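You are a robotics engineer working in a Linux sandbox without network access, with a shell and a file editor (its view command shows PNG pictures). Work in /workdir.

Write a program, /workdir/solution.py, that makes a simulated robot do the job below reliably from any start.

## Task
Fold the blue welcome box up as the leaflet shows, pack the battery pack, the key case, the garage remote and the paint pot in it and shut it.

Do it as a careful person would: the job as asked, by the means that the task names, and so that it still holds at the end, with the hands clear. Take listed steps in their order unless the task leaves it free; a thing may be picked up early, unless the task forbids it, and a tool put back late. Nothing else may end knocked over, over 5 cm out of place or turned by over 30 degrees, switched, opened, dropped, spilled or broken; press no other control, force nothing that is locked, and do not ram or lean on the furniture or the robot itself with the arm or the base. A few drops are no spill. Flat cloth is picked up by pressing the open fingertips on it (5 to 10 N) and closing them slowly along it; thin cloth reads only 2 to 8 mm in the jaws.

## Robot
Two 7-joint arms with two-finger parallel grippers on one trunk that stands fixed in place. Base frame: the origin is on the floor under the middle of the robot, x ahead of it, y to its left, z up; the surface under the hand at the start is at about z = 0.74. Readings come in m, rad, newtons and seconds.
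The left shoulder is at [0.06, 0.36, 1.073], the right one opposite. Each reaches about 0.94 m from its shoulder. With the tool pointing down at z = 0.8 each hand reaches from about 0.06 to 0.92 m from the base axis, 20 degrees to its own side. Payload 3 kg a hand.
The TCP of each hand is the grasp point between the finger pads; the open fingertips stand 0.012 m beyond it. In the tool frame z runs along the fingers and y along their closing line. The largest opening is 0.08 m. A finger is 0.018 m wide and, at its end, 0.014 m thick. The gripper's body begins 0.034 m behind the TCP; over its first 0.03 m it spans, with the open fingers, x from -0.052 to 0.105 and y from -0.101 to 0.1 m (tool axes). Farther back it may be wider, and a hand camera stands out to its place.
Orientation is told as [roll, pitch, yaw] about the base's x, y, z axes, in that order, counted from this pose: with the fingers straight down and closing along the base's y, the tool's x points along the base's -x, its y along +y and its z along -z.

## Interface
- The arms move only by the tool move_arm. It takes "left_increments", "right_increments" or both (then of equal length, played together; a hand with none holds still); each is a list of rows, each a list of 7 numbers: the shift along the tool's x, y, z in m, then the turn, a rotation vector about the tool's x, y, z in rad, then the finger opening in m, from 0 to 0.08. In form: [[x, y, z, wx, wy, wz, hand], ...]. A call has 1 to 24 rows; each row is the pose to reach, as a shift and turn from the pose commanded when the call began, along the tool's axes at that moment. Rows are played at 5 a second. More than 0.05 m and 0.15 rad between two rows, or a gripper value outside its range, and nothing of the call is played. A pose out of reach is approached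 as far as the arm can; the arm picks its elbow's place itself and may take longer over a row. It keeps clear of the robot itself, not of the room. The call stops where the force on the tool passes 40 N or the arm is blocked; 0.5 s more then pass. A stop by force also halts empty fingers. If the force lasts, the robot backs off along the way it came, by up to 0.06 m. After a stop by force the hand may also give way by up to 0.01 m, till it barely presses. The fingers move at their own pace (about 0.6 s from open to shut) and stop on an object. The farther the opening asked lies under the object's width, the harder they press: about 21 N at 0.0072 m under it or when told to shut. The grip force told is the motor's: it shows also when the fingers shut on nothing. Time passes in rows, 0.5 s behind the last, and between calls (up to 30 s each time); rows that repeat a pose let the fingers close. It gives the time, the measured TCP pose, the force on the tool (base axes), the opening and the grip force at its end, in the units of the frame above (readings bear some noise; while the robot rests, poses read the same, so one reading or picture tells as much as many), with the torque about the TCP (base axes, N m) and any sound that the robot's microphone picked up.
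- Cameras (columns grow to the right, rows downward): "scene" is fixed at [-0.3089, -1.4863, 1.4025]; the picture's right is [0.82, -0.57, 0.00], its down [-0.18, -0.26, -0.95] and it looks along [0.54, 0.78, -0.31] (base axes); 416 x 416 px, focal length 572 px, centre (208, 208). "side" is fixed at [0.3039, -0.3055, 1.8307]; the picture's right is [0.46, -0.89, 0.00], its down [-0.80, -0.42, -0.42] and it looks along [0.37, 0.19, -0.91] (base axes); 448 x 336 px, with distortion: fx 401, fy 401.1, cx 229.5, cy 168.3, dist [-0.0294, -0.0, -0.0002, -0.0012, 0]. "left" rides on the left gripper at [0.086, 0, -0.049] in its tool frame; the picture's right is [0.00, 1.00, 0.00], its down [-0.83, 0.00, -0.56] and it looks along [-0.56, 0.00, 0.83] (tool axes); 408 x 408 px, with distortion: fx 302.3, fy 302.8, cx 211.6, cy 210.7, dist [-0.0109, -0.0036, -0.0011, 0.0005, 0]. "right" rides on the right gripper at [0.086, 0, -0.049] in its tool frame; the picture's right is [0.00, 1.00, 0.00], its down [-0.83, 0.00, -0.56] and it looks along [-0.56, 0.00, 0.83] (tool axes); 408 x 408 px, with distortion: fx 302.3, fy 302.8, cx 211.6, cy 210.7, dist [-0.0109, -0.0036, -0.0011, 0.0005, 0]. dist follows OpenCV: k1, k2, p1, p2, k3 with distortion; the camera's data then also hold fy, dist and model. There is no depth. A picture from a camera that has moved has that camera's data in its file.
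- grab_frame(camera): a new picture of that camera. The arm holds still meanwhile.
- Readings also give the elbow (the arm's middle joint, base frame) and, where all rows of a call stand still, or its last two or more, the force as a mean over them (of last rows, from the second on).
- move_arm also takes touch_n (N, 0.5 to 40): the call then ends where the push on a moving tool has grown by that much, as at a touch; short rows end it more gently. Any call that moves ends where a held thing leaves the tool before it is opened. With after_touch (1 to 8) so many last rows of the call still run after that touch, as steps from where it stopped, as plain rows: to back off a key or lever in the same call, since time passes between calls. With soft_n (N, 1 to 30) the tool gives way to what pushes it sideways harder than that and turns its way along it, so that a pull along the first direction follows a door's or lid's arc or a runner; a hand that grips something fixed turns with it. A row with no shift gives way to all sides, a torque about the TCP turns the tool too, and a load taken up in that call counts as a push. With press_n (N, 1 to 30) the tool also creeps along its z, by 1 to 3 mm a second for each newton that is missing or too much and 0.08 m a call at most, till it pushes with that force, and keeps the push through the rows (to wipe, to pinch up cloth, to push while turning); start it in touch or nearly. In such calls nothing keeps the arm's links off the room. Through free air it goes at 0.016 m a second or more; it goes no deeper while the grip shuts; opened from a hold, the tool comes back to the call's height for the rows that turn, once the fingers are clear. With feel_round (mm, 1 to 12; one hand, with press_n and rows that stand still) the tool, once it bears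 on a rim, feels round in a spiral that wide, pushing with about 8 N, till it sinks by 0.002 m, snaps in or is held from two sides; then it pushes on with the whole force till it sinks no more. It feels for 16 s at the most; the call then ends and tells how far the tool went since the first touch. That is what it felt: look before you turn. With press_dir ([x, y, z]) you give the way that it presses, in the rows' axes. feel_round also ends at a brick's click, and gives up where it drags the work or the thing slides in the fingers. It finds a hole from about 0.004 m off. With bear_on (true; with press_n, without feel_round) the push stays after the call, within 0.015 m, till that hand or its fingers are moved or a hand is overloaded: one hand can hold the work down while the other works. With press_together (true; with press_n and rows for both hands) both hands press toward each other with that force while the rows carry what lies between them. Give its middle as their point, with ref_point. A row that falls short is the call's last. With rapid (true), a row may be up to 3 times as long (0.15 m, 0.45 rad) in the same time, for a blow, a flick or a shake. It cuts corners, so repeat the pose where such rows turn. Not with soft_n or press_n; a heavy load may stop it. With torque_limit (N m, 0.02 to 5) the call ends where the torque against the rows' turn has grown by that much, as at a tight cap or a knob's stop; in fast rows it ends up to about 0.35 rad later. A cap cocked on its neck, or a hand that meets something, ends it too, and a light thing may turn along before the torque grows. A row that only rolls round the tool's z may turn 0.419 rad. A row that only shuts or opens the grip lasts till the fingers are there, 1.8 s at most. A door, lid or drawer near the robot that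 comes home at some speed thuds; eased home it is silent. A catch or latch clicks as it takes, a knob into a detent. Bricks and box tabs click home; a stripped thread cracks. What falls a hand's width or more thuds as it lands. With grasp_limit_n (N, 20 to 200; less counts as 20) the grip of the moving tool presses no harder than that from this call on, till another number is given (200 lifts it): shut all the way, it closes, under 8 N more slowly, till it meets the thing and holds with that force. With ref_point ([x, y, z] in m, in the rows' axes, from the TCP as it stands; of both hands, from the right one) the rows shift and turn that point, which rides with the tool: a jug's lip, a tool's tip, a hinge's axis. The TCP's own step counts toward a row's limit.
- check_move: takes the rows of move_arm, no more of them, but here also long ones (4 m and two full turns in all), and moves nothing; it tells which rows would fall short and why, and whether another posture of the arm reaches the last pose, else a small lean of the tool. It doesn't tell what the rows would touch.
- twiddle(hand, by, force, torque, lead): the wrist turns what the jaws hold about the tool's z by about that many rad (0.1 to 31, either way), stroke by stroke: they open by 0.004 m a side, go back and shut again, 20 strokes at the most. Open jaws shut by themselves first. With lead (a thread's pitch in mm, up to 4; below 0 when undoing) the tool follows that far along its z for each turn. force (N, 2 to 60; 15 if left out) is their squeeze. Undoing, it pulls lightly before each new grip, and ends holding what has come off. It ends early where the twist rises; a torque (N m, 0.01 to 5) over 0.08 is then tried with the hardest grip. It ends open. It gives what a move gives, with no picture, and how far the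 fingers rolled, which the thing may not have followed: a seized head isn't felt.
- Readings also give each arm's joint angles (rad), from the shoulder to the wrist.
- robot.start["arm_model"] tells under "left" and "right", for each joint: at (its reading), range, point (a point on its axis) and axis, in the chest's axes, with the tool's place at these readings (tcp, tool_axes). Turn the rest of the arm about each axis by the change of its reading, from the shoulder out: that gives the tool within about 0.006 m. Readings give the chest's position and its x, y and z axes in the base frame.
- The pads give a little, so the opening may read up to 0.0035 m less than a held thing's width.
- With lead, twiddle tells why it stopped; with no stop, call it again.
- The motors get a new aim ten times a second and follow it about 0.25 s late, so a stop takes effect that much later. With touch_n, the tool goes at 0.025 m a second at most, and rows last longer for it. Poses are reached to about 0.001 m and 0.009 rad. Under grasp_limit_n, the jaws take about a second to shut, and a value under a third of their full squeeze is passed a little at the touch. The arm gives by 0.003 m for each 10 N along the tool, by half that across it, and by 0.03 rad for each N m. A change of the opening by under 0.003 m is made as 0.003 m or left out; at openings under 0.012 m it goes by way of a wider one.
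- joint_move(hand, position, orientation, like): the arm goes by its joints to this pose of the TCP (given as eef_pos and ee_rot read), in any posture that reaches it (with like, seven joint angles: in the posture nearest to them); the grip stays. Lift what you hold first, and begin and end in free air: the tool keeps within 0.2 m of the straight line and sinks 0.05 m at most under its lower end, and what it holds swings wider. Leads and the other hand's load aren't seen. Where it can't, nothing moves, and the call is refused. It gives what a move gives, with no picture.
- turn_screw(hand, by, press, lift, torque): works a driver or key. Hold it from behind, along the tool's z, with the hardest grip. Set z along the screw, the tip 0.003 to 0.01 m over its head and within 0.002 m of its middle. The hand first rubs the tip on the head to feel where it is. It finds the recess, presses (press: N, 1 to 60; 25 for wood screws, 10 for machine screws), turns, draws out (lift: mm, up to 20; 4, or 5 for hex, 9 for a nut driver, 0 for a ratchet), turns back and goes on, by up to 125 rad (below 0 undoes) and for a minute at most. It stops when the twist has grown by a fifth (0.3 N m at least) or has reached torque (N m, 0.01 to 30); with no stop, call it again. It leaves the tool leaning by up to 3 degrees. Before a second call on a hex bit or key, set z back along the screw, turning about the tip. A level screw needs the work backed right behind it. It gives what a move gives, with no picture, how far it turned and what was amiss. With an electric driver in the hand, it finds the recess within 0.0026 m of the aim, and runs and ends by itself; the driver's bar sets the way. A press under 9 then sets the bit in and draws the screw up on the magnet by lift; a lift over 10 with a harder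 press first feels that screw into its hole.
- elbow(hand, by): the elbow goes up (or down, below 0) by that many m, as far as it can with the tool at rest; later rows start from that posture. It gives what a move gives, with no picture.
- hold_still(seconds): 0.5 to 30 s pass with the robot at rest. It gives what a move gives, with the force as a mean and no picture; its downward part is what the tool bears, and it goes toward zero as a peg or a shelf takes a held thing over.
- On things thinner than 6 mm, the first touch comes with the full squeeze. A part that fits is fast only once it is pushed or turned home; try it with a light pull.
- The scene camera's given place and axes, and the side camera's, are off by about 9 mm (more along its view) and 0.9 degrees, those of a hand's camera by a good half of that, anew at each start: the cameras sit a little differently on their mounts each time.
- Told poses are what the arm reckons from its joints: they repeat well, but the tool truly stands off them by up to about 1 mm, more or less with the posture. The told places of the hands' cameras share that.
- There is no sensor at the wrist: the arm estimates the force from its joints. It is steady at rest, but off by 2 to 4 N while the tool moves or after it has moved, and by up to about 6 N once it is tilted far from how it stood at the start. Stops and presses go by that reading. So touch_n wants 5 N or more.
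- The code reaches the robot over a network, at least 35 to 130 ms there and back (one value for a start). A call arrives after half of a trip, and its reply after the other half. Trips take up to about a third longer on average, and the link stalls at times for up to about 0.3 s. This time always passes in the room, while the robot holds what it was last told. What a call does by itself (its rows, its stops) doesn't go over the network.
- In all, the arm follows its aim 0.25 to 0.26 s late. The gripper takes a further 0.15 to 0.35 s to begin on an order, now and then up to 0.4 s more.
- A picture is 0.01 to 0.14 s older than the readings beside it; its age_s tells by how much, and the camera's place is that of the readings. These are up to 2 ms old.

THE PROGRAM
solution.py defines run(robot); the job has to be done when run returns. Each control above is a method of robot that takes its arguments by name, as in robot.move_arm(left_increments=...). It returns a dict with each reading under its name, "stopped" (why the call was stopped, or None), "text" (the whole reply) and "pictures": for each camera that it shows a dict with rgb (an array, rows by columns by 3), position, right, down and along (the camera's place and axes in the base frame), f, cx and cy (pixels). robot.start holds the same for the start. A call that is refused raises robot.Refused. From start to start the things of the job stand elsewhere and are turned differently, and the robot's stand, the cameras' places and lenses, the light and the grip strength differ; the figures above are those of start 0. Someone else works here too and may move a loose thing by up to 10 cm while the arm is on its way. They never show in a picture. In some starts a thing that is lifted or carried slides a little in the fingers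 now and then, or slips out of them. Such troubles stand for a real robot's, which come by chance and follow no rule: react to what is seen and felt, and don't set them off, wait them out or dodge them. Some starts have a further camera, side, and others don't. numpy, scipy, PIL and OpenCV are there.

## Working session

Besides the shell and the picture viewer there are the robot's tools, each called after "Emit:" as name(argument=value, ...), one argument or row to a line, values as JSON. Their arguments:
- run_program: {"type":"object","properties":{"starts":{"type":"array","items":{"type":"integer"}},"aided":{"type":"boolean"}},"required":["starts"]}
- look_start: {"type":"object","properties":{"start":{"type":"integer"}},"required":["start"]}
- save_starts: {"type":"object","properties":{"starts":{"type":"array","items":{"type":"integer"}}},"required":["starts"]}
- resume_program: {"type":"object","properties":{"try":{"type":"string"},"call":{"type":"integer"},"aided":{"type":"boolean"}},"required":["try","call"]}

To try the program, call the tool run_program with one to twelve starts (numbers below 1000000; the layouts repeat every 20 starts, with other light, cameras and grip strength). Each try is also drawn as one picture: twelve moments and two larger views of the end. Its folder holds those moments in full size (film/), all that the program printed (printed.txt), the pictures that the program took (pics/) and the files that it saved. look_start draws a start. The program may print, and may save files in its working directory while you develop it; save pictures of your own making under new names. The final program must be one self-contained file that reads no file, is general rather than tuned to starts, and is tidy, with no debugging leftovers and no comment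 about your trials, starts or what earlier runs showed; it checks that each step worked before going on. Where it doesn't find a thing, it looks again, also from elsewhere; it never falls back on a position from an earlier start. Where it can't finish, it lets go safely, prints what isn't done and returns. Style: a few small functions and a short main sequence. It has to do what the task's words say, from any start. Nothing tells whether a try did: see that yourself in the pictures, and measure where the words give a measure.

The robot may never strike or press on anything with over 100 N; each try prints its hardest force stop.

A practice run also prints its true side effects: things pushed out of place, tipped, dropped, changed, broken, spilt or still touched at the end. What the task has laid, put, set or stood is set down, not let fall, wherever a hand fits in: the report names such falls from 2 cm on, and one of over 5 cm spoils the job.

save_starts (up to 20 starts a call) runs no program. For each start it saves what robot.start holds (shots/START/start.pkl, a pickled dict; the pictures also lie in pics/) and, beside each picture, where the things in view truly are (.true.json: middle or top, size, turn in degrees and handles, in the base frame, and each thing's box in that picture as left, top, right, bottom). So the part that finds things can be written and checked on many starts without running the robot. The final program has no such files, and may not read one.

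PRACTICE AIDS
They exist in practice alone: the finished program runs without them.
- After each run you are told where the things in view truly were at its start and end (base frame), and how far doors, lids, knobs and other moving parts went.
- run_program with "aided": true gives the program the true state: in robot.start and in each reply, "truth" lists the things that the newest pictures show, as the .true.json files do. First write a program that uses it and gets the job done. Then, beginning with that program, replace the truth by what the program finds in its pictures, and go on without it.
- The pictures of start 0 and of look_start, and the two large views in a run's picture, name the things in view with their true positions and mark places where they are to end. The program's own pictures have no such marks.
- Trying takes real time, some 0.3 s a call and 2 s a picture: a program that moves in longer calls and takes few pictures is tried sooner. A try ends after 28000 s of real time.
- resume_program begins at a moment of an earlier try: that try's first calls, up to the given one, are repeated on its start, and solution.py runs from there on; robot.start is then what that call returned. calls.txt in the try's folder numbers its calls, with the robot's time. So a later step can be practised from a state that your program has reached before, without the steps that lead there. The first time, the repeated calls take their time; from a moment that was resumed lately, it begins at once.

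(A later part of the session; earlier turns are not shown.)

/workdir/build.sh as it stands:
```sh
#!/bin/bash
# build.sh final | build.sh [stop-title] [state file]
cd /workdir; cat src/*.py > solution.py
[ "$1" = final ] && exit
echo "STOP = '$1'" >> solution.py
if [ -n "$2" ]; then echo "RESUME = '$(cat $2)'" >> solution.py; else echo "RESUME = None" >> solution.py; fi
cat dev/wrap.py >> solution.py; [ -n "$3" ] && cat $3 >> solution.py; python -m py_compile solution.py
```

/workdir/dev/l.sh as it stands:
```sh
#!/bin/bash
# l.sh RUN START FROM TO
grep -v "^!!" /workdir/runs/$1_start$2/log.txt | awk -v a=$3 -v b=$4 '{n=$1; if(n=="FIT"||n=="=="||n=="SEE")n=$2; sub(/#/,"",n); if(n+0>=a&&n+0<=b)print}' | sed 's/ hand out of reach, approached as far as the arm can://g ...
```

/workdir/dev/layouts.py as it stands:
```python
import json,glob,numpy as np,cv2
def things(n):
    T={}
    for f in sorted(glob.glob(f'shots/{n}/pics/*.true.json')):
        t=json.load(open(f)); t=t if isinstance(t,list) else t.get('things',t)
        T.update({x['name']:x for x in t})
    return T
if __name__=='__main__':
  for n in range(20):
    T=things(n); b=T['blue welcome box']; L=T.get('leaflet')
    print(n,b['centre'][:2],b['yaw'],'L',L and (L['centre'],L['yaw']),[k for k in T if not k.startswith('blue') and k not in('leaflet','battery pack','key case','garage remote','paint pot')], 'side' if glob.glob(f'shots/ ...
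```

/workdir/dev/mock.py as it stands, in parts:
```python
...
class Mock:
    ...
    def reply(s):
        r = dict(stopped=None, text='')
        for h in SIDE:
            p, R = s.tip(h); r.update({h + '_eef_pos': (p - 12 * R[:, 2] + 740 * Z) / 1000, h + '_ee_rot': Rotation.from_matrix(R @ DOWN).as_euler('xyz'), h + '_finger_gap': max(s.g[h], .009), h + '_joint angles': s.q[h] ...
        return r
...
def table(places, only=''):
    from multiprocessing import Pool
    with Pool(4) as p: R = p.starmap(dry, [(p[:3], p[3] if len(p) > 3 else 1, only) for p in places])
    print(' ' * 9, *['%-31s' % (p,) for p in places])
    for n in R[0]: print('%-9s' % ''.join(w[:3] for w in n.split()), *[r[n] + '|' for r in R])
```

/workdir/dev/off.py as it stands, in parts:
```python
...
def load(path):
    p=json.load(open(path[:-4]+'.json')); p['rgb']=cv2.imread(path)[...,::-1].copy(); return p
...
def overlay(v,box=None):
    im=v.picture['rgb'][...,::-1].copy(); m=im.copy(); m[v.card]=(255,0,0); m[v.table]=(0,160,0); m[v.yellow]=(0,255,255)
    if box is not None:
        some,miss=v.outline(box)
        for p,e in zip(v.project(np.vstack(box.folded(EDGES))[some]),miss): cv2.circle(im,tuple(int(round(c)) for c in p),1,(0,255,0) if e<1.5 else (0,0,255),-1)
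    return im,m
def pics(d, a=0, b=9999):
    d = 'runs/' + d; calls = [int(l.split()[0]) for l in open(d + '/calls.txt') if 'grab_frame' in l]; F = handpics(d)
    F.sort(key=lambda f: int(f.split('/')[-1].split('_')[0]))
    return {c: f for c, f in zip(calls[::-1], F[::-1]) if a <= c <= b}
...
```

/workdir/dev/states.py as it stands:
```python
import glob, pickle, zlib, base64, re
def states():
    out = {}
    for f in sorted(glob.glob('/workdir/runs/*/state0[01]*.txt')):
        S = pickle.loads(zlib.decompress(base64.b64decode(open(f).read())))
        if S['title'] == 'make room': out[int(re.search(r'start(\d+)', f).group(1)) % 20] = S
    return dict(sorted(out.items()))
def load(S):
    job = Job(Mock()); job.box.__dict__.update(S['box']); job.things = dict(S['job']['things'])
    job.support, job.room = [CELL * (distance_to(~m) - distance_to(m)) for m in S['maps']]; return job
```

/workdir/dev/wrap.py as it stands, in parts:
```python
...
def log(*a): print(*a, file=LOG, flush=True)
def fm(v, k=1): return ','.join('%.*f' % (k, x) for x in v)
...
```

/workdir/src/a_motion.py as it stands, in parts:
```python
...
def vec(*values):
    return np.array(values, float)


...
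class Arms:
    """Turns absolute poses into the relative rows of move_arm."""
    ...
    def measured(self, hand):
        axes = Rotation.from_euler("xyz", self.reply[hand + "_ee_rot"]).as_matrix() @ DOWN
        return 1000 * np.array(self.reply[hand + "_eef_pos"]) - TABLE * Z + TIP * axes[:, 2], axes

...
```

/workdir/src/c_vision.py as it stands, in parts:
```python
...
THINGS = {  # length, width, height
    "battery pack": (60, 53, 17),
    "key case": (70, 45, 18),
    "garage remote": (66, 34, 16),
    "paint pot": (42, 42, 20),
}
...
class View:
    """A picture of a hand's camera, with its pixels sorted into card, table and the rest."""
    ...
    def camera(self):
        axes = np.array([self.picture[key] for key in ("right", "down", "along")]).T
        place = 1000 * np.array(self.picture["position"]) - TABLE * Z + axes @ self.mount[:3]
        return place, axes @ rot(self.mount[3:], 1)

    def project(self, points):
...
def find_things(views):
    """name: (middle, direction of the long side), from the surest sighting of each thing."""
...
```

```bash
cd /workdir && dev/l.sh 056 25 374 422; echo; dev/l.sh 056 29 320 434; sed -n '410,421p' runs/056_start25/calls.txt | cut -c1-200
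```

```text
== #374 t587 pack the battery pack off 0.0,0.3,0.0 -0.1,0.4,0.1 | before: gap 300#366 wall 468#374 j6 0.64,0.30
  #376 hover R[-80,-311,200 d0.2,-0.1,-0.2 F0,3,-1 g80] @530.0,1.0,0.0
  #381 approach L[158,414,32 d0.5,-0.2,-0.3 F-0,-1,-2 g80]
 SEE #382 battery pack 0.09 err -0.1,0.1,-1.0
  #383 lower L[158,414,6 d0.7,-0.4,-0.2 F-1,0,-1 g80]
  #384 grip L[158,414,6 d0.6,-0.4,-0.3 F-0,0,-1 g52]
  #385 carry L[158,414,75 d-0.2,-0.0,-0.6 F-0,-1,-3 g52]
  #387 lower L[-39,43,9 d0.0,0.0,0.0 F-0,-0,-0 g52] stopped in row 22 (left hand): the force on the tool changed by as much as was asked
  #388 grip L[-39,43,9 d0.0,0.0,0.1 F0,-1,0 g61] @525.2,0.6,0.0
 SEE #390 battery pack 0.00 err 2.3,0.4,-1.0
== #390 t612 pack the key case off 0.0,0.3,0.0 -0.1,0.4,0.1 | before: gap 256#389 wall 525#377 j6 0.35,0.63
  #397 approach R[90,-384,32 d0.2,0.1,0.1 F0,1,1 g80]
 SEE #398 key case 0.07 err 1.8,0.8,0.0
  #399 lower R[90,-384,6 d0.7,0.3,-0.3 F1,1,1 g80]
  #400 grip R[90,-384,6 d0.6,0.3,-0.2 F1,1,1 g45]
  #401 carry R[90,-384,75 d-0.3,0.2,0.0 F1,3,0 g45]
  #403 lower R[40,-36,9 d-1.0,-0.0,0.8 F1,0,0 g45] @525.5,0.4,0.3
  #404 grip R[40,-36,9 d-1.0,-0.0,0.9 F1,0,1 g54] @530.2,-0.6,0.8
 SEE #406 key case 0.08 err -1.7,2.4,0.0
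== #406 t637 pack the garage remote off 0.0,0.3,0.0 -0.1,0.4,0.1 | before: gap 247#391 wall 476#405 j6 0.58,0.40
  #412 approach R[58,-480,32 d0.4,-0.3,0.9 F1,2,1 g80]
 SEE #413 garage remote 0.00 err 0.5,-0.5,1.0
  #414 lower R[58,-480,6 d0.1,-0.7,-0.0 F1,2,1 g80]
  #415 grip R[58,-480,6 d0.3,0.4,-0.1 F1,1,1 g33]
  #416 carry R[58,-480,75 d-0.6,-0.4,-0.1 F-0,1,-1 g33]
  #418 hover R[40,43,75 d0.1,0.1,-0.6 F1,1,0 g0] stopped in row 7 (right hand): the held thing left the tool
  #419 lower R[40,43,9 d-0.2,-0.2,-0.1 F1,2,1 g0]

 FIT #322 True 440.7,59.5,-9.2  173/176 185/192 fw=88(89) wt=86(84) iw=94(96) lf=58(58) ls=88 llw=91(92) rs=89(89) rlw=92(92)
  #325 bear R[-2,-95,41 d0.7,3.5,10.6 F-1,-0,25 g80] iw=94 wt=85
  #326 lift R[-1,-92,85 d-0.6,-0.1,-0.5 F2,2,-2 g80]
== #326 t514 pack the battery pack off -0.2,0.0,0.1 -0.2,-1.5,0.0 | before: gap 203#316 wall 468#318 j6 0.62,0.19
  #333 approach L[-98,459,32 d0.2,-0.2,-0.3 F-1,-2,-1 g80]
 SEE #334 battery pack 0.02 err -0.1,1.0,0.0
  #335 lower L[-98,459,6 d-0.2,-0.4,0.0 F-1,0,-1 g80]
  #336 grip L[-98,459,6 d-0.0,-0.3,-0.2 F-1,0,-1 g52]
  #337 carry L[-98,459,75 d-0.6,0.1,-0.7 F-1,-1,-2 g52]
  #339 lower L[-40,43,9 d-0.8,-0.2,0.9 F-2,-0,-1 g52] @438.8,59.0,-9.5
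  #340 grip L[-40,43,9 d-0.8,-0.2,0.9 F-2,-0,-0 g62] @434.3,60.0,-9.4
 SEE #342 battery pack 0.23 err 5.1,-0.7,-0.2
== #342 t538 pack the key case off -0.2,0.0,0.1 -0.2,-1.5,0.0 | before: gap 278#327 wall 575#337 j6 0.09,0.55
  #344 hover L[-31,249,200 d-0.1,0.5,0.7 F-2,-1,-1 g80] @433.4,59.9,-9.3
  #349 approach R[259,-326,32 d-0.3,0.4,0.7 F0,1,0 g80]
 SEE #350 key case 0.04 err 1.7,1.1,1.0
  #351 lower R[259,-326,6 d-0.0,0.5,0.6 F-0,-0,3 g80]
  #352 grip R[259,-326,6 d-0.2,0.3,0.2 F1,-1,1 g44]
  #353 carry R[259,-326,75 d-0.6,0.2,0.1 F2,1,-1 g44]
  #355 lower R[40,-36,20 d0.0,0.0,0.0 F0,-0,1 g44] @435.0,59.5,-9.0 stopped in row 20 (right hand): the force on the tool changed by as much as was asked
  #356 let_go R[41,-37,9 d0.0,0.0,0.0 F1,-0,4 g44] @437.1,58.5,-8.4 stopped in row 3 (right hand): the force on the tool changed by as much as was asked
  #357 let_go R[41,-37,9 d-0.4,0.8,0.1 F1,0,2 g56] @442.3,57.5,-7.8
 FIT #364 True 444.0,57.1,-7.7 err 1.6,-0.4,0.2 144/148 177/192 217/259 43/45 fw=88(89) wt=86(85) iw=94(94) lf=55 ls=87(89) llw=90 rs=91(89) rlw=93
 FIT #370 True 442.9,57.7,-7.7  157/175 185/191 fw=109(89) wt=86(85) iw=94(94) lf=57(58) ls=88 lfe=85(90) lbe=94 llw=90(92) rs=90(89) rfe=85(90) rbe=95 rlw=92(92)
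  #376 approach L[39,-41,32 d-0.5,-0.4,-0.9 F-2,-1,-1 g69]
 SEE #377 key case 0.04 err -0.4,-3.0,0.1
  #378 lower L[38,-41,24 d0.0,0.0,0.0 F-1,-0,-1 g69] @444.5,56.2,-7.3 stopped in row 5 (left hand): the force on the tool changed by as much as was asked
  #379 grip L[38,-41,24 d0.3,0.0,-0.0 F-1,-0,-1 g0]
 FIT #386 True 446.4,55.4,-7.0 err 2.0,-0.8,0.3 143/147 191/217 193/273 39/43 fw=111(89) wt=86(85) iw=94(94) lf=54 ls=87(89) lfe=82(90) lbe=94(89) llw=91 rs=91(89) rfe=85
 FIT #391 True 445.5,56.6,-7.1  153/174 182/189 fw=107(89) wt=86(85) iw=94(94) lf=58(58) ls=88 lfe=83(90) lbe=94 llw=91(92) rs=90(89) rfe=85(90) rbe=94 rlw=92(92)
  #403 approach L[38,-41,32 d0.1,-0.3,0.0 F-1,1,-1 g69]
 SEE #404 key case 0.04 err -0.6,-4.0,0.4
  #405 lower L[38,-42,25 d0.0,0.0,0.0 F-2,1,0 g69] @447.5,54.4,-6.4 stopped in row 5 (left hand): the force on the tool changed by as much as was asked
  #406 grip L[38,-42,25 d0.9,0.2,-0.0 F-3,-0,1 g0]
 FIT #413 True 449.7,53.7,-6.1 err 1.7,-0.6,0.5 144/153 198/217 194/269 40/44 fw=117(89) wt=86(85) iw=94(94) lf=54 ls=86(89) lfe=83(90) llw=91 rs=92(89) rfe=85 rbe=94(89)
 FIT #419 True 448.3,54.6,-6.3  156/177 180/189 fw=110(89) wt=86(85) iw=94(94) lf=57(58) ls=88 lfe=83(90) lbe=95 llw=91(92) rs=90(89) rfe=85(90) rbe=94 rlw=92(92)
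  #425 approach L[39,-41,32 d0.5,-0.1,0.2 F-2,2,0 g69]
 SEE #426 key case 0.04 err -0.8,-3.0,0.7
  #427 lower L[39,-41,20 d0.0,0.0,0.0 F-3,2,2 g69] @452.0,52.5,-5.3 stopped in row 7 (left hand): the force on the tool changed by as much as was asked
  #428 grip L[39,-41,20 d-0.3,0.4,-0.5 F-1,1,-0 g44]
  #429 carry L[39,-41,75 d-0.1,0.3,-0.4 F2,-1,-2 g44]
  #431 lower L[40,-36,19 d0.0,0.0,0.0 F-1,0,-1 g44] stopped in row 21 (left hand): the force on the tool changed by as much as was asked
  #432 let_go L[40,-36,19 d0.0,0.0,0.0 F-1,-1,-1 g44] stopped in row 2 (left hand): the force on the tool changed by as much as was asked
  #433 let_go L[40,-36,19 d-0.0,0.0,0.0 F-1,-1,-1 g56]
410 642.9 s grab_frame
411 645.0 s move_arm
412 646.0 s move_arm
413 646.0 s grab_frame
414 648.4 s move_arm
415 650.0 s move_arm
416 651.2 s move_arm
417 653.0 s move_arm
418 655.2 s move_arm
419 660.2 s move_arm
420 661.7 s move_arm
421 664.7 s move_arm
```

```bash
cd /workdir && dev/l.sh 056 26 60 100; grep "^!!" runs/056_start26/log.txt
```

```text
  #62 feel_edge R[112,-168,1 d0.1,-0.6,0.0 F2,2,2 g0]
  #63 feel_edge R[112,-166,1 d-0.5,-0.2,0.1 F1,0,-0 g0]
  #64 feel_edge R[112,-161,1 d0.6,-2.5,-0.3 F2,-5,-0 g0]
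  #66 fold_over R[112,-49,14 d0.5,-0.4,0.3 F-0,-1,2 g0] rfe=122 @430.1,-20.6,6.1 rfe=168
  #67 fold_over R[112,-138,77 d-0.3,-0.3,-0.2 F1,-1,0 g0]
 FIT #72 True 429.9,-19.6,6.1 err -0.0,1.1,0.0 272/273 178/193
== #72 t107 fold the near back ear off 0.0,0.0,0.2 0.2,-1.0,0.2 | before: gap 129#66 wall 436#68 j6 0.08,0.38
  #75 bear R[-34,-139,-1 d0.9,0.6,4.7 F-0,-2,14 g80]
  #76 bear R[-35,-139,-2 d1.4,0.8,6.2 F-1,-1,18 g80]
  #79 bear L[-116,130,1 d-0.1,-0.1,2.0 F2,-0,9 g0]
  #83 feel_edge L[-132,163,1 d0.3,-0.2,-0.3 F1,0,-1 g0]
  #84 feel_edge L[-132,161,1 d-0.1,0.2,-0.3 F1,-0,0 g0]
  #85 feel_edge L[-132,155,1 d0.0,1.2,-0.2 F2,1,-1 g0]
  #86 feel_edge L[-132,154,1 d-0.7,2.1,-0.2 F1,4,1 g0]
  #88 fold_over L[-132,52,13 d-0.0,0.2,0.3 F3,-1,0 g0] lbe=122 @429.7,-21.6,6.3 lbe=169
  #89 fold_over L[-132,135,72 d-0.1,0.5,-0.1 F1,-1,0 g0]
  #91 hover R[-4,-168,160 d0.0,0.0,0.0 F-0,1,3 g80] L[-16,314,160 d0.0,0.0,0.0 F2,1,-0 g80] the left forearm leant on something, up to 49 N stopped in row 7 (left hand): 
  #92 hover L[-15,315,164 d0.0,0.0,0.0 F3,-1,1 g80] R[-4,-166,164 d0.0,0.0,0.0 F1,0,1 g80] the left forearm leant on something, up to 55 N hardest press of base, trunk or
  #93 hover L[40,377,440 d0.4,-0.2,0.4 F1,0,1 g80] R[-8,-80,440 d-1.9,0.0,-0.1 F2,1,1 g80] hardest press of base, trunk or arm so far: 46 N
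  #96 hover L[13,119,440 d-1.1,0.0,-0.8 F2,0,0 g80] R[-36,-339,440 d-0.0,-0.6,0.1 F1,-0,1 g80] hardest press of base, trunk or arm so far: 46 N
 FIT #98 True 430.3,-20.3,6.4  196/203 275/298 371/382 152/152
  #99 hover R[-4,-186,195 d0.0,0.0,0.0 F1,-0,1 g80] L[1,317,196 d0.0,0.0,0.0 F1,-1,0 g80] the left forearm leant on something, up to 24 N hardest press of base, trunk or 
  #100 hover L[2,318,201 d0.0,0.0,0.0 F1,-1,1 g80] R[-4,-183,201 d0.0,0.0,0.0 F1,-0,1 g80] the left forearm leant on something, up to 51 N hardest press of base, trunk or
!! #91 stopped in row 7 (left hand): the arm was blocked (forearm on something outside) -1.95,0.73,1.97,2.87,-0.94,0.87,-0.61 -0.19,-0.12,0.63,2.66,0.15,0.56,-1.37
!! #92 stopped in row 2 (left hand): the arm was blocked (forearm on something outside) -1.98,0.70,2.02,2.87,-0.89,0.85,-0.62 -0.18,-0.12,0.62,2.65,0.15,0.59,-1.33
!! #99 stopped in row 13 (left hand): the arm was blocked -1.97,0.76,2.07,2.79,-0.82,0.99,-0.53 -0.07,-0.20,0.46,2.63,0.13,0.72,-1.25
!! #100 stopped in row 2 (left hand): the arm was blocked -2.02,0.73,2.12,2.80,-0.77,0.97,-0.54 -0.07,-0.21,0.47,2.62,0.13,0.75,-1.20
```

```bash
cd /workdir && cat dev/off.py dev/things_eval.py; ls runs/056_start25/pics | tail -50 | tr '\n' ' '; grep -H -B3 "held thing left" runs/0[45]*/log.txt | grep -A1 "carry\|hover" | cut -c1-200 | tail -30
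```

```text
import sys,glob,json,time; sys.path.insert(0,'dev')
exec(''.join(open(f).read() for f in sorted(glob.glob('src/*.py'))))
from layouts import things
np.set_printoptions(suppress=True,precision=2,linewidth=200)
TP=np.load('dev/true_poses.npy')*[1000,1000,180/np.pi]
def load(path):
    p=json.load(open(path[:-4]+'.json')); p['rgb']=cv2.imread(path)[...,::-1].copy(); return p
def handpics(d): return [f for f in sorted(glob.glob(d+'/pics/*.png')) if ('left' in f or 'right' in f) and '/000_' not in f]
def hand_of(f): return 'left' if 'left' in f else 'right'
def overlay(v,box=None):
    im=v.picture['rgb'][...,::-1].copy(); m=im.copy(); m[v.card]=(255,0,0); m[v.table]=(0,160,0); m[v.yellow]=(0,255,255)
    if box is not None:
        some,miss=v.outline(box)
        for p,e in zip(v.project(np.vstack(box.folded(EDGES))[some]),miss): cv2.circle(im,tuple(int(round(c)) for c in p),1,(0,255,0) if e<1.5 else (0,0,255),-1)
    return im,m
def pics(d, a=0, b=9999):
    d = 'runs/' + d; calls = [int(l.split()[0]) for l in open(d + '/calls.txt') if 'grab_frame' in l]; F = handpics(d)
    F.sort(key=lambda f: int(f.split('/')[-1].split('_')[0]))
    return {c: f for c, f in zip(calls[::-1], F[::-1]) if a <= c <= b}
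def show(F, scale=.6):
    ims = []
    for f in F:
        v = View(load(f), np.zeros(6)); print(f[5:], {k: (a.round(), round(b)) for k, (a, b) in find_things([v]).items()}); ims.append(np.vstack(overlay(v)))
    cv2.imwrite('tmp/v.png', cv2.resize(np.hstack(ims), None, fx=scale, fy=scale, interpolation=cv2.INTER_AREA))
exec(open('dev/off.py').read())
import pickle, zlib, base64, re, os
from multiprocessing import Pool
cv2.setNumThreads(1)
RUNS=[d[5:] for d in sorted(glob.glob('runs/0[5-9]*')) if os.path.exists(d+'/log.txt') and open(d+'/log.txt').readline().startswith('== #0') and glob.glob(d+'/state*')]
def mounts(r): return pickle.loads(zlib.decompress(base64.b64decode(open(sorted(glob.glob(f'runs/{r}/state*'))[0]).read())))['job']['mounts']
M={r:mounts(r) for r in RUNS}
def det(a):
    r,c,f=a; return find_things([View(load(f),M[r][hand_of(f)])])
def inview(r,f,name,m):
    v=View.__new__(View); v.picture=json.load(open(f[:-4]+'.json')); v.mount=M[r][hand_of(f)]
    p=v.project(vec(*m,10)+(THINGS[name][0]/2+8)*vec((1,0,0),(0,1,0),(-1,0,0),(0,-1,0),(.7,.7,0),(.7,-.7,0),(-.7,.7,0),(-.7,-.7,0)))
    return (p>4).all() and (p<404).all() and not ((p[:,1]>295)&(np.abs(p[:,0]-208)>85)).any(), p.mean(0), np.ptp(p[:,0])
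def evaluate(runs=RUNS):
    A=[(r,c,f) for r in runs for c,f in sorted(pics(r).items())]
    with Pool(4) as p: D=p.map(det,A,8)
    groups={}
    for r in runs:
        cuts=[int(m) for m in re.findall(r'#(\d+) (?:carry|approach|swing_lid|crease_back)',open(f'runs/{r}/log.txt').read())]
        for a,d in zip(A,D):
            if a[0]==r: groups.setdefault((r,np.searchsorted(cuts,a[1])),[]).append((a,d))
    tiles=[]; stat={n:[0,0,0,[]] for n in THINGS}
    for key,G in groups.items():
        for n in THINGS:
            P=np.array([d[n][0] for a,d in G if n in d])
            if len(P)<2: continue
            near=np.linalg.norm(P[:,None]-P,axis=2)<15; m=np.median(P[near[near.sum(1).argmax()]],axis=0)
            for (r,c,f),d in G:
                ok,px,size=inview(r,f,n,m); bad=None
                if n in d:
                    e=np.linalg.norm(d[n][0]-m)
                    if e<15: stat[n][0]+=1; stat[n][3].append(e)
                    else: stat[n][2]+=1; bad='F'; _,px,size=inview(r,f,n,d[n][0])
                elif ok: stat[n][1]+=1; bad='m'
                if bad: tiles.append((r,c,f,n,bad,px,size))
    for n,s in stat.items(): print(n,'hit %d miss %d false %d'%tuple(s[:3]),'err',np.percentile(s[3],[50,90,99]))
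    return tiles
def sheet(tiles,n=24):
    seen={}; 
    for t in tiles: seen.setdefault((t[0][4:],t[3],t[4],*(t[5]//60)),t)
    T=list(seen.values()); print(len(T),'distinct'); T=[T[int(i)] for i in np.linspace(0,len(T)-1,min(n,len(T)))]; out=[]
    for r,c,f,name,bad,px,size in T:
        k=int(max(size*1.3,50)); im=np.vstack([cv2.resize(cv2.getRectSubPix(i,(k,k),tuple(map(float,px))),(96,96)) for i in overlay(View(load(f),np.zeros(6)))])
        cv2.putText(im,f'{bad}{name.split()[1][:3]} {r[1:3]}/{r[9:]}',(1,106),0,.36,(255,255,255)); cv2.putText(im,str(c),(1,188),0,.36,(255,255,255)); out.append(im)
    out+=[out[0]*0]*(-len(out)%12); cv2.imwrite('tmp/v.png',np.vstack([np.hstack(out[i:i+12]) for i in range(0,len(out),12)]))
if __name__=='__main__': sheet(evaluate(),36)
521_right.json 521_right.png 524_left.json 524_left.png 525_right.json 525_right.png 527_left.json 527_left.png 528_right.json 528_right.png 530_left.json 530_left.png 531_right.json 531_right.png 533_left.json 533_left.png 534_right.json 534_right.png 536_left.json 536_left.png 537_right.json 537_right.png 542_right.json 542_right.png 543_left.json 543_left.png 545_left.json 545_left.png 546_right.json 546_right.png 548_left.json 548_left.png 549_right.json 549_right.png 551_left.json 551_left.png 552_right.json 552_right.png 555_left.json 555_left.png 556_right.json 556_right.png 558_left.json 558_left.png 559_right.json 559_right.png 561_left.json 561_left.png 562_right.json 562_right.png runs/053_start22/log.txt-  #420 carry R[94,-457,6 d0.2,0.3,0.3 F-1,-0,-0 g80]
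runs/053_start22/log.txt-  #421 carry R[94,-457,6 d0.1,0.3,0.2 F-1,-0,-0 g44]
runs/053_start22/log.txt:!! #422 stopped in row 3 (right hand): the held thing left the tool; the commanded pose is now the measured one 0.20,-0.28,-0.07,2.72,-0.03,0.70,-1.43 -0.31,0.43,0.03,2.20,-0.
runs/053_start22/log.txt:  #422 carry R[94,-456,75 d0.0,0.0,0.0 F1,-1,-0 g27] stopped in row 3 (right hand): the held thing left the tool; the commanded pose is now the measured one
--
--
runs/053_start22/log.txt-  #444 carry R[104,-454,6 d-0.0,0.6,-0.2 F0,-0,-0 g80]
runs/053_start22/log.txt-  #445 carry R[104,-454,6 d-0.0,0.6,-0.3 F1,-0,-1 g44]
runs/053_start22/log.txt:!! #446 stopped in row 3 (right hand): the held thing left the tool; the commanded pose is now the measured one -0.34,-0.30,0.49,2.71,0.22,0.71,-1.61 -0.28,0.42,0.00,2.20,-0.0
runs/053_start22/log.txt:  #446 carry R[103,-454,75 d0.0,0.0,0.0 F0,-1,-1 g14] stopped in row 3 (right hand): the held thing left the tool; the commanded pose is now the measured one
--
runs/053_start22/log.txt-  #484 carry R[-17,-380,6 d0.1,0.1,-0.3 F0,0,-1 g80]
runs/053_start22/log.txt-  #485 carry R[-17,-380,6 d0.1,0.1,-0.3 F0,0,-1 g33]
runs/053_start22/log.txt-  #486 carry R[-17,-380,75 d-0.3,0.2,-0.3 F1,0,-3 g33]
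runs/053_start22/log.txt:!! #487 stopped in row 6 (right hand): the held thing left the tool; the commanded pose is now the measured one -0.49,-0.33,0.65,2.71,0.31,0.73,-1.67 0.13,0.23,0.12,2.54,-0.08
runs/053_start22/log.txt:  #487 hover R[10,-184,76 d0.0,0.0,0.0 F1,-0,-0 g0] stopped in row 6 (right hand): the held thing left the tool; the commanded pose is now the measured one
--
runs/053_start29/log.txt-  #24 carry L[-207,353,6 d-0.6,-0.1,-0.2 F-1,-1,0 g80]
runs/053_start29/log.txt-  #25 carry L[-207,353,6 d-0.7,-0.1,-0.4 F-1,-1,0 g52]
runs/053_start29/log.txt-  #26 carry L[-207,353,75 d-0.7,0.0,-0.4 F-0,-1,-1 g52]
runs/053_start29/log.txt:!! #27 stopped in row 7 (left hand): the held thing left the tool; the commanded pose is now the measured one -0.26,0.08,-0.11,2.78,0.03,0.28,-2.55 0.07,-0.27,0.06,2.71,0.03,0
runs/053_start29/log.txt:  #27 hover L[-228,373,75 d0.0,0.0,0.0 F-0,-1,1 g0] stopped in row 7 (left hand): the held thing left the tool; the commanded pose is now the measured one
--
--
runs/056_start25/log.txt-  #416 carry R[58,-480,75 d-0.6,-0.4,-0.1 F-0,1,-1 g33]
runs/056_start25/log.txt:  #418 hover R[40,43,75 d0.1,0.1,-0.6 F1,1,0 g0] stopped in row 7 (right hand): the held thing left the tool; the commanded pose is now the measured one
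--
```

```bash
cd /workdir && cat dev/mock.py dev/kin.py; cat tmp/k3.py
```

```text
import re, glob, sys
src = ''.join(open(f).read() for f in sorted(glob.glob('/workdir/src/*.py')))
exec(re.sub(r'raise Failure\(.*', 'pass', src)); exec(open('/workdir/dev/kin.py').read())
def balls(h, q):
    p, R, P, A = fk(h, q); P = 1000 * P; p = 1000 * p; W, s, f = P[5], -A[5] * np.sign(np.cross(P[6] - P[5], -R[:, 2]) @ -A[5]), A[4] * np.sign(A[4] @ (P[3] - P[5]))
    L = [(W - 12 * s, W + 88 * s, 44), (W + 90 * s, W + 200 * f + 50 * s, 32), (W + 230 * f, W + 340 * f, 57), (P[3] - 50 * A[3], P[3] + 50 * A[3], 60),
         (p - 110 * R[:, 2], p - 245 * R[:, 2], 45), (p - 70 * R[:, 2] - 70 * R[:, 1], p - 70 * R[:, 2] + 70 * R[:, 1], 32)]
    return np.vstack([np.c_[np.linspace(a, b, 8), [r] * 8] for a, b, r in L])
class Mock:
    Refused = KeyError
    def __init__(s):
        s.q = {h: np.array(START[h + '_joint angles']) for h in SIDE}; s.g = {h: .08 for h in SIDE}; s.start = s.reply(); s.clear()
    def clear(s): s.gap, s.wall, s.j4, s.j6, s.j5, s.n, s.j7 = (999, ''), 0, 0, 9, 0, 0, 9
    def tip(s, h):
        p, R = fk(h, s.q[h])[:2]; R = Rotation.from_matrix(R).as_matrix(); return 1000 * p + (0, 0, 333) + 12 * R[:, 2], R
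    def reply(s):
        r = dict(stopped=None, text='')
        for h in SIDE:
            p, R = s.tip(h); r.update({h + '_eef_pos': (p - 12 * R[:, 2] + 740 * Z) / 1000, h + '_ee_rot': Rotation.from_matrix(R @ DOWN).as_euler('xyz'), h + '_finger_gap': max(s.g[h], .009), h + '_joint angles': s.q[h].copy(), h + '_force': (0, 0, 30)})
        return r
    def move_arm(s, **kw):
        rows = {h: kw[h + '_increments'] for h in SIDE if h + '_increments' in kw}; base = {h: s.tip(h) for h in rows}
        for i in range(len(next(iter(rows.values())))):
            for h in rows:
                r = np.array(rows[h][i]); p, R = base[h]; R2 = R @ Rotation.from_rotvec(r[3:6]).as_matrix(); s.g[h] = r[6]
                goal = p - 12 * R[:, 2] + R @ r[:3] * 1000 + 12 * R2[:, 2], R2; now = s.tip(h)
                s.q[h] = line(h, s.q[h], now, goal, 1 + int(np.linalg.norm(goal[0] - now[0]) / 14 + 20 * np.abs(R2 - now[1]).max()))
                q = s.q[h]; s.j4 = max(s.j4, q[3]); s.j6 = min(s.j6, q[5]); s.j5 = max(s.j5, q[4], key=abs); s.j7 = min(s.j7, 2.077 - q[6], q[6] + 3.648)
            A, B = (balls(h, s.q[h]) for h in SIDE); D = np.linalg.norm(A[:, None, :3] - B[:, :3], axis=2) - A[:, 3:] - B[:, 3]; D[40:, 40:] = 999
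            s.gap = min(s.gap, (D.min(), '%d%d' % (D.argmin() // 48 // 8, D.argmin() % 48 // 8))); s.wall = max(s.wall, (A[:, 1] + A[:, 3]).max())
        return s.reply()
    def joint_move(s, hand, like, **kw):
        s.q[hand] = ik(hand, like, *s.tip(hand), n=12); s.n += 1; return s.reply()
    def line(s): return '%4d/%s w%d %s%.2f %5.2f %4.1f%s' % (*s.gap, s.wall, '!' if s.j4 > 3 else ' ', s.j4, s.j6, s.j5, '7' if s.j7 < .1 else ' ')
Job.look = lambda self, hand: None
def inspect_(self, expected=(), ends=(FRONT, BACK)): self.box.angles.update(expected); self.close_view(ends)
Job.inspect = inspect_
_press = Job.press
def press_(self, *a, **k):
    _press(self, *a, **k)
    for o in self.offsets.values(): o[:] = 0
Job.press = press_
def dry(place, side=1, only=''):
    m = Mock(); job = Job(m); job.box.place = job.workplace = vec(*place); job.box.lid_side = side; job.close_view(); out = {}
    S = [(n, partial(fold_ear, name=n)) for n in EARS] + [('walls', fold_walls), ('crack', crack_wings)] + [('aside', partial(shift_box, away=True)), ('flap', fold_flap)] + [(n, partial(fold_wing, name=n)) for n in WINGS] + [('return', partial(shift_box, away=False))] + [('back', crease_back), ('shut', shut_lid)]
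    job.box.angles.update(dict.fromkeys(WINGS, 8))
    for n, f in S:
        if re.search(only, n): m.clear(); f(job); out[n] = m.line()
    return out
def table(places, only=''):
    from multiprocessing import Pool
    with Pool(4) as p: R = p.starmap(dry, [(p[:3], p[3] if len(p) > 3 else 1, only) for p in places])
    print(' ' * 9, *['%-31s' % (p,) for p in places])
    for n in R[0]: print('%-9s' % ''.join(w[:3] for w in n.split()), *[r[n] + '|' for r in R])
import pickle, numpy as np
from scipy.spatial.transform import Rotation
START = pickle.load(open('/workdir/shots/0/start.pkl', 'rb')); MODEL = START['arm_model']
def rod(a, t):
    K = np.array([[0, -a[2], a[1]], [a[2], 0, -a[0]], [-a[1], a[0], 0]]); return np.eye(3) + np.sin(t) * K + (1 - np.cos(t)) * K @ K
def fk(h, q):
    m = MODEL[h]; R, o, P, A = np.eye(3), np.zeros(3), [], []
    for at, p, a, v in zip(m['at'], m['point'], m['axis'], q):
        P.append(R @ p + o); A.append(R @ a / np.linalg.norm(a)); T = rod(A[-1], v - at); R = T @ R; o = P[-1] + T @ (o - P[-1])
    return R @ m['tcp'] + o, R @ np.array(m['tool_axes']).T, np.array(P), np.array(A)
def ik(h, q, tip, axes, n=3):
    goal = (tip - 12 * axes[:, 2]) / 1000 + (0, 0, .740 - 1.073); q = np.array(q, float)
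    for _ in range(n):
        p, R, P, A = fk(h, q); J = np.c_[np.cross(A, p - P), A].T; E = axes @ R.T
        e = np.r_[goal - p, np.array([E[2, 1] - E[1, 2], E[0, 2] - E[2, 0], E[1, 0] - E[0, 1]]) / 2]
        d = J.T @ np.linalg.solve(J @ J.T + 1e-5 * np.eye(6), e); q += d / max(1, np.abs(d).max() / .3)
    return q
def line(h, q, a, b, n):
    w = Rotation.from_matrix(a[1].T @ b[1]).as_rotvec()
    for t in np.arange(1, n + 1) / n: q = ik(h, q, a[0] + t * (b[0] - a[0]), a[1] @ Rotation.from_rotvec(t * w).as_matrix())
    return q
exec(open('/workdir/dev/mock.py').read()); exec(open('/workdir/dev/states.py').read())
from multiprocessing import Pool
def one(S):
    j=load(S); w=choose_workplace(j); b=j.box.moved(w)
    return j.box.place.round(),w,'%.0f'%discomfort(j,b),on_map(j.room,np.vstack([b.to_base(at_height([(210,-200),(215,0),(210,200)],0)),aside(b).to_base(at_height([(232,265),(232,335)],0))])).round(), on_map(j.support,aside(b).to_base(at_height([(-93,-96),(-93,330)],0))).round()
S=states()
with Pool(4) as p:
    for n,r in zip(S,p.map(one,S.values())): print(n,*r)
```

```bash
cd /workdir && cat > tmp/a1.py <<'E'
exec(open('dev/off.py').read())
P=pics('056_start25',405,450); out=[]
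for c,f in sorted(P.items()):
    v=View(load(f),np.zeros(6)); m=(588,-478,10) if c<416 else (554,-298,17); p=v.project(vec(*m))
    if (p>10).all() and (p<398).all():
        k=int(abs(v.project(vec(*m)+(0,60,0))-v.project(vec(*m)-(0,60,0))).max()); k=min(k,400)
        im=np.vstack([cv2.resize(cv2.getRectSubPix(i,(k,k),tuple(map(float,p))),(130,130),interpolation=cv2.INTER_CUBIC) for i in overlay(v)]); cv2.putText(im,str(c),(1,12),0,.4,(0,0,0)); out.append(im)
print(len(out)); cv2.imwrite('tmp/v.png',np.hstack(out[:10]))
E
python3 tmp/a1.py; cat > tmp/a2.py <<'E'
exec(open('/workdir/dev/mock.py').read())
print(MODEL['left']['range'])
table([(430,-20,6),(410,0,-6),(440,-20,6),(440,-40,6)],'ear')
E
OMP_NUM_THREADS=1 python3 tmp/a2.py
```

```text
10
[[-2.86234, 2.86234], [-1.72788, 1.72788], [-2.86234, 2.86234], [0.10472, 3.03687], [-2.86234, 2.86234], [-0.57596, 3.12414], [-3.64774, 2.07694]]
          (430, -20, 6)                   (410, 0, -6)                    (440, -20, 6)                   (440, -40, 6)                  
neafroear  127/45 w419  2.96 -0.06 -1.2 |   92/04 w432 !3.01 -0.02 -1.4 |  127/45 w421  2.94 -0.04 -1.1 |  127/45 w420  2.96 -0.02 -1.2 |
farfroear  127/45 w444  2.89  0.07 -0.5 |  127/45 w456  2.76  0.12 -0.5 |  127/45 w447  2.86  0.09 -0.5 |  127/45 w442  2.85  0.10 -0.5 |
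neabacear  133/54 w419  2.96  0.01 -1.3 |  133/45 w438 !3.01 -0.11 -1.4 |  133/54 w424  2.93  0.03 -1.3 |  133/54 w417  2.90  0.02 -1.2 |
farbacear  134/54 w477  2.89  0.14 -0.7 |  134/54 w482  2.76  0.01 -0.7 |  134/54 w480  2.86  0.16 -0.7 |  134/54 w476  2.85  0.15 -0.7 |
neawin     -46/04 w462 !3.22 -0.13  2.4 |   -9/04 w466 !3.14 -0.03  2.0 |  -42/04 w616 !3.19 -0.99  2.4 |  -47/04 w601 !3.16 -0.99  2.4 |
```

View /workdir/tmp/v.png

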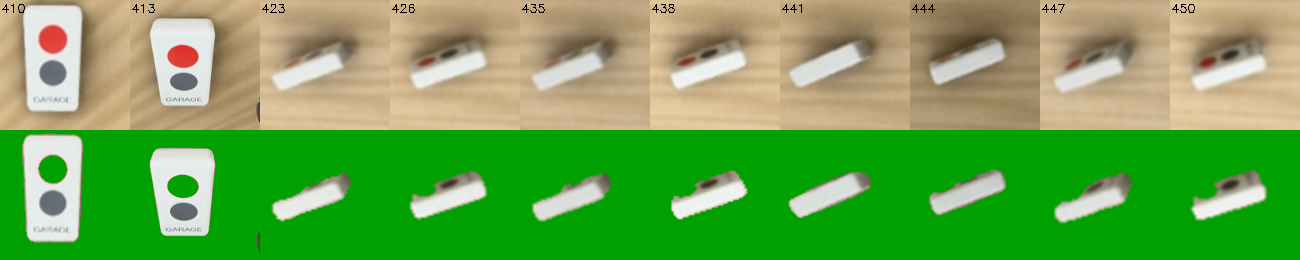

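```bash
cd /workdir
cat > tmp/x1.py <<'E'

ONCE = True
_m2 = Arms.move
def m2(self, paths, *a, **k):
    try: _m2(self, paths, *a, **k)
    finally: log('   J#%d' % CALLS[0], fm(self.reply['left_joint angles'], 2), fm(self.measured('left')[0], 0))
Arms.move = m2
E
./build.sh 'fold the far back' runs/056_start26/state072.txt tmp/x1.py
```

```text
(no output)
```

Emit:
resume_program(
  try="056_start26",
  call=72,
  aided=true,
)

```text
start 26: the program ran to its end; ended at 140 s after 20 calls; force stops 0; side effects: none; picture: runs/057_start26/film.png
truly, at the start (base frame, m): blue welcome box middle [0.458, -0.094, 0.741], turned 27.0 degrees; battery pack middle [0.428, 0.443, 0.748], turned -8.0 degrees; blue welcome box inside top [0.457, -0.092, 0.743], turned 27.0 degrees; key case middle [0.488, -0.431, 0.749], turned 6.0 degrees; garage remote middle [0.609, -0.318, 0.748], turned -60.0 degrees; paint pot middle [0.328, 0.512, 0.75], turned 177.0 degrees; blue welcome box right lid wing middle [0.443, 0.168, 0.741], turned to 0.0 degrees (shut 90.0, open 0.0); leaflet middle [0.745, 0.077, 0.873], turned -81.0 degrees; blue welcome box right back ear middle [0.506, 0.066, 0.741], turned to 0.0 degrees (shut 90.0, open 0.0); blue welcome box lid middle [0.351, 0.117, 0.741], turned to 0.0 degrees (shut 90.0, open 0.0); blue welcome box right front ear middle [0.616, -0.151, 0.741], turned to -0.0 degrees (shut 90.0, open 0.0); blue welcome box inner wall middle [0.537, -0.25, 0.741], turned to 0.0 degrees (shut 90.0, open 0.0); blue welcome box back wall middle [0.403, 0.014, 0.741], turned to -0.0 degrees (shut 90.0, open 0.0); blue welcome box wall top middle [0.525, -0.226, 0.741], turned to -0.0 degrees (shut 90.0, open 0.0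); blue welcome box front wall middle [0.513, -0.202, 0.741], turned to -0.0 degrees (shut 90.0, open 0.0); blue welcome box right side middle [0.561, -0.041, 0.741], turned to 0.0 degrees (shut 90.0, open 0.0)
truly, at the end (base frame, m): blue welcome box middle [0.43, -0.022, 0.742], turned 6.0 degrees; battery pack middle [0.428, 0.443, 0.748], turned -8.0 degrees; blue welcome box inside top [0.43, -0.02, 0.743], turned 6.0 degrees; key case middle [0.488, -0.431, 0.749], turned 6.0 degrees; garage remote middle [0.609, -0.318, 0.748], turned -60.0 degrees; paint pot middle [0.328, 0.512, 0.75], turned 177.0 degrees; blue welcome box inner wall middle [0.449, -0.196, 0.742], turned to -0.0 degrees (shut 90.0, open 0.0); blue welcome box wall top middle [0.446, -0.169, 0.742], turned to 0.6 degrees (shut 90.0, open 0.0); blue welcome box lid flap middle [0.392, 0.324, 0.741], turned to -0.0 degrees (shut 90.0, open 0.0); blue welcome box front wall middle [0.443, -0.142, 0.742], turned to -0.1 degrees (shut 90.0, open 0.0); blue welcome box lid middle [0.404, 0.213, 0.741], turned to 0.0 degrees (shut 90.0, open 0.0); blue welcome box left front ear middle [0.325, -0.127, 0.771], turned to 89.8 degrees (shut 90.0, open 0.0); blue welcome box right front ear middle [0.555, -0.102, 0.771], turned to 89.2 degrees (shut 90.0, open 0.0); blue welcome box left lid wing middle [0.299, 0.205, 0.742], turned to 0.3 degrees (shut 90.0, open 0.0); blue welcome box right lid wing middle [0.509, 0.228, 0.742], turned to 0.2 degrees (shut 90.0, open 0.0); blue welcome box back wall middle [0.417, 0.098, 0.741], turned to 0.0 degrees (shut 90.0, open 0.0)
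truly, parts that move: blue welcome box right lid wing turns from 90 (shut) to 0 (open) degrees: 0 at the start, 0 to 0.2 on the way, 0.2 at the end; blue welcome box right back ear turns from 90 (shut) to 0 (open) degrees: 0 at the start, 0 to 0.1 on the way, 0.1 at the end; blue welcome box lid turns from 90 (shut) to 0 (open) degrees: 0 at the start, 0 to 0.2 on the way, 0 at the end; blue welcome box right front ear turns from 90 (shut) to 0 (open) degrees: -0 at the start, -0 to 168.4 on the way, 89.2 at the end; blue welcome box inner wall turns from 90 (shut) to 0 (open) degrees: 0 at the start, 0 to 0 on the way, -0 at the end; blue welcome box back wall turns from 90 (shut) to 0 (open) degrees: -0 at the start, -0.2 to -0 on the way, 0 at the end; blue welcome box wall top turns from 90 (shut) to 0 (open) degrees: -0 at the start, -0 to 0.6 on the way, 0.6 at the end; blue welcome box front wall turns from 90 (shut) to 0 (open) degrees: -0 at the start, -0.1 to 0.1 on the way, -0.1 at the end
Not done: fold the near back ear, slide the blank, fold the near front ear, fold the far front ear, fold the far back ear, fold the walls, crease the wings, slide the box aside, fold the flap, fold the near wing, fold the far wing, slide the box back, pack the battery pack, pack the key case, pack the garage remote, pack the paint pot, crease the back wall, shut the lid
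```

```bash
cd /workdir && ls runs | tail -2; grep "J#\|!!" runs/057*/log.txt | cut -c1-150
```

```text
056_start30
057_start26
   J#72 -0.39,-0.43,0.60,2.89,0.40,0.65,-1.62 394,318,171
   J#73 -0.39,-0.43,0.60,2.89,0.40,0.65,-1.62 394,318,171
   J#74 -0.39,-0.43,0.60,2.89,0.40,0.65,-1.62 394,318,171
   J#75 -0.39,-0.43,0.60,2.89,0.40,0.65,-1.62 394,318,171
   J#76 -0.39,-0.43,0.60,2.89,0.40,0.65,-1.62 394,318,171
   J#76 -0.39,-0.43,0.60,2.89,0.40,0.65,-1.62 394,318,171
   J#77 -0.43,-0.02,1.28,2.86,0.08,0.29,-0.69 300,98,86
   J#78 0.19,0.38,0.40,2.71,-1.05,0.17,0.14 301,98,8
   J#79 0.22,0.39,0.37,2.70,-1.08,0.15,0.18 301,98,3
   J#80 0.22,0.39,0.37,2.70,-1.09,0.15,0.18 301,98,3
   J#81 -0.40,-0.01,1.23,2.86,0.04,0.28,-0.67 301,99,84
   J#82 -0.16,-0.15,1.11,2.95,0.51,0.29,-1.00 281,128,85
   J#83 0.06,0.36,0.46,2.77,-1.27,0.16,0.30 282,129,9
   J#84 0.09,0.39,0.42,2.75,-1.35,0.16,0.36 282,128,1
   J#85 0.09,0.39,0.42,2.74,-1.34,0.16,0.36 281,126,1
   J#86 0.09,0.40,0.43,2.74,-1.32,0.17,0.35 282,122,1
   J#87 0.09,0.40,0.44,2.74,-1.32,0.17,0.35 281,121,1
   J#89 0.18,0.48,0.60,2.56,-0.98,0.32,0.22 293,19,13
   J#90 -0.49,0.09,1.24,2.88,-0.37,0.24,-0.35 284,102,72
   J#91 -0.97,0.13,1.71,2.88,-0.46,0.31,-0.29 285,102,84
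!! #92 stopped in row 7 (left hand): the arm was blocked -1.94,0.73,1.97,2.87,-0.94,0.87,-0.59 -0.18,-0.11,0.62,2.65,0.14,0.58,-1.36
   J#92 -1.94,0.73,1.97,2.87,-0.94,0.87,-0.59 378,289,159
   J#92 -1.94,0.73,1.97,2.87,-0.94,0.87,-0.59 378,289,159
   J#92 -1.94,0.73,1.97,2.87,-0.94,0.87,-0.59 378,289,159
   J#92 -1.94,0.73,1.97,2.87,-0.94,0.87,-0.59 378,289,159
   J#92 -1.94,0.73,1.97,2.87,-0.94,0.87,-0.59 378,289,159
```

```bash
cd /workdir && cat > tmp/a1.py <<'E'
exec(open('dev/off.py').read())
rows=[]
for name in THINGS:
  out=[]
  for r in ('056_start24','056_start27','056_start30','055_start22'):
    c=int(re.findall(r'SEE #(\d+) '+name,open(f'runs/{r}/log.txt').read())[0]); P=pics(r,c-4,c); Q=pics(r,0,8)
    v=View(load(P[min(P)]),np.zeros(6)); t=find_things([v])
    if name not in t: continue
    m=vec(*t[name][0],10); best=None
    for f in Q.values():
        w=View(load(f),np.zeros(6)); p=w.project(m)
        if (p>20).all() and (p<(388,290)).all():
            s=np.linalg.norm(w.camera()[0][:2]-m[:2])
            if not best or s>best[0]: best=s,w
    for v in [v,View(load(P[c]),np.zeros(6))]+([best[1]] if best else []):
        p=v.project(m); k=int(min(400,np.linalg.norm(v.project(m+55*v.camera()[1][:,0])-p)*2))
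        out.append(cv2.resize(cv2.getRectSubPix(overlay(v)[0],(k,k),tuple(map(float,p))),(100,100),interpolation=cv2.INTER_CUBIC))
  rows.append(np.hstack(out+[out[0]*0]*(12-len(out))))
cv2.imwrite('tmp/v.png',np.vstack(rows))
E
python3 tmp/a1.py
```

```text
(no output)
```

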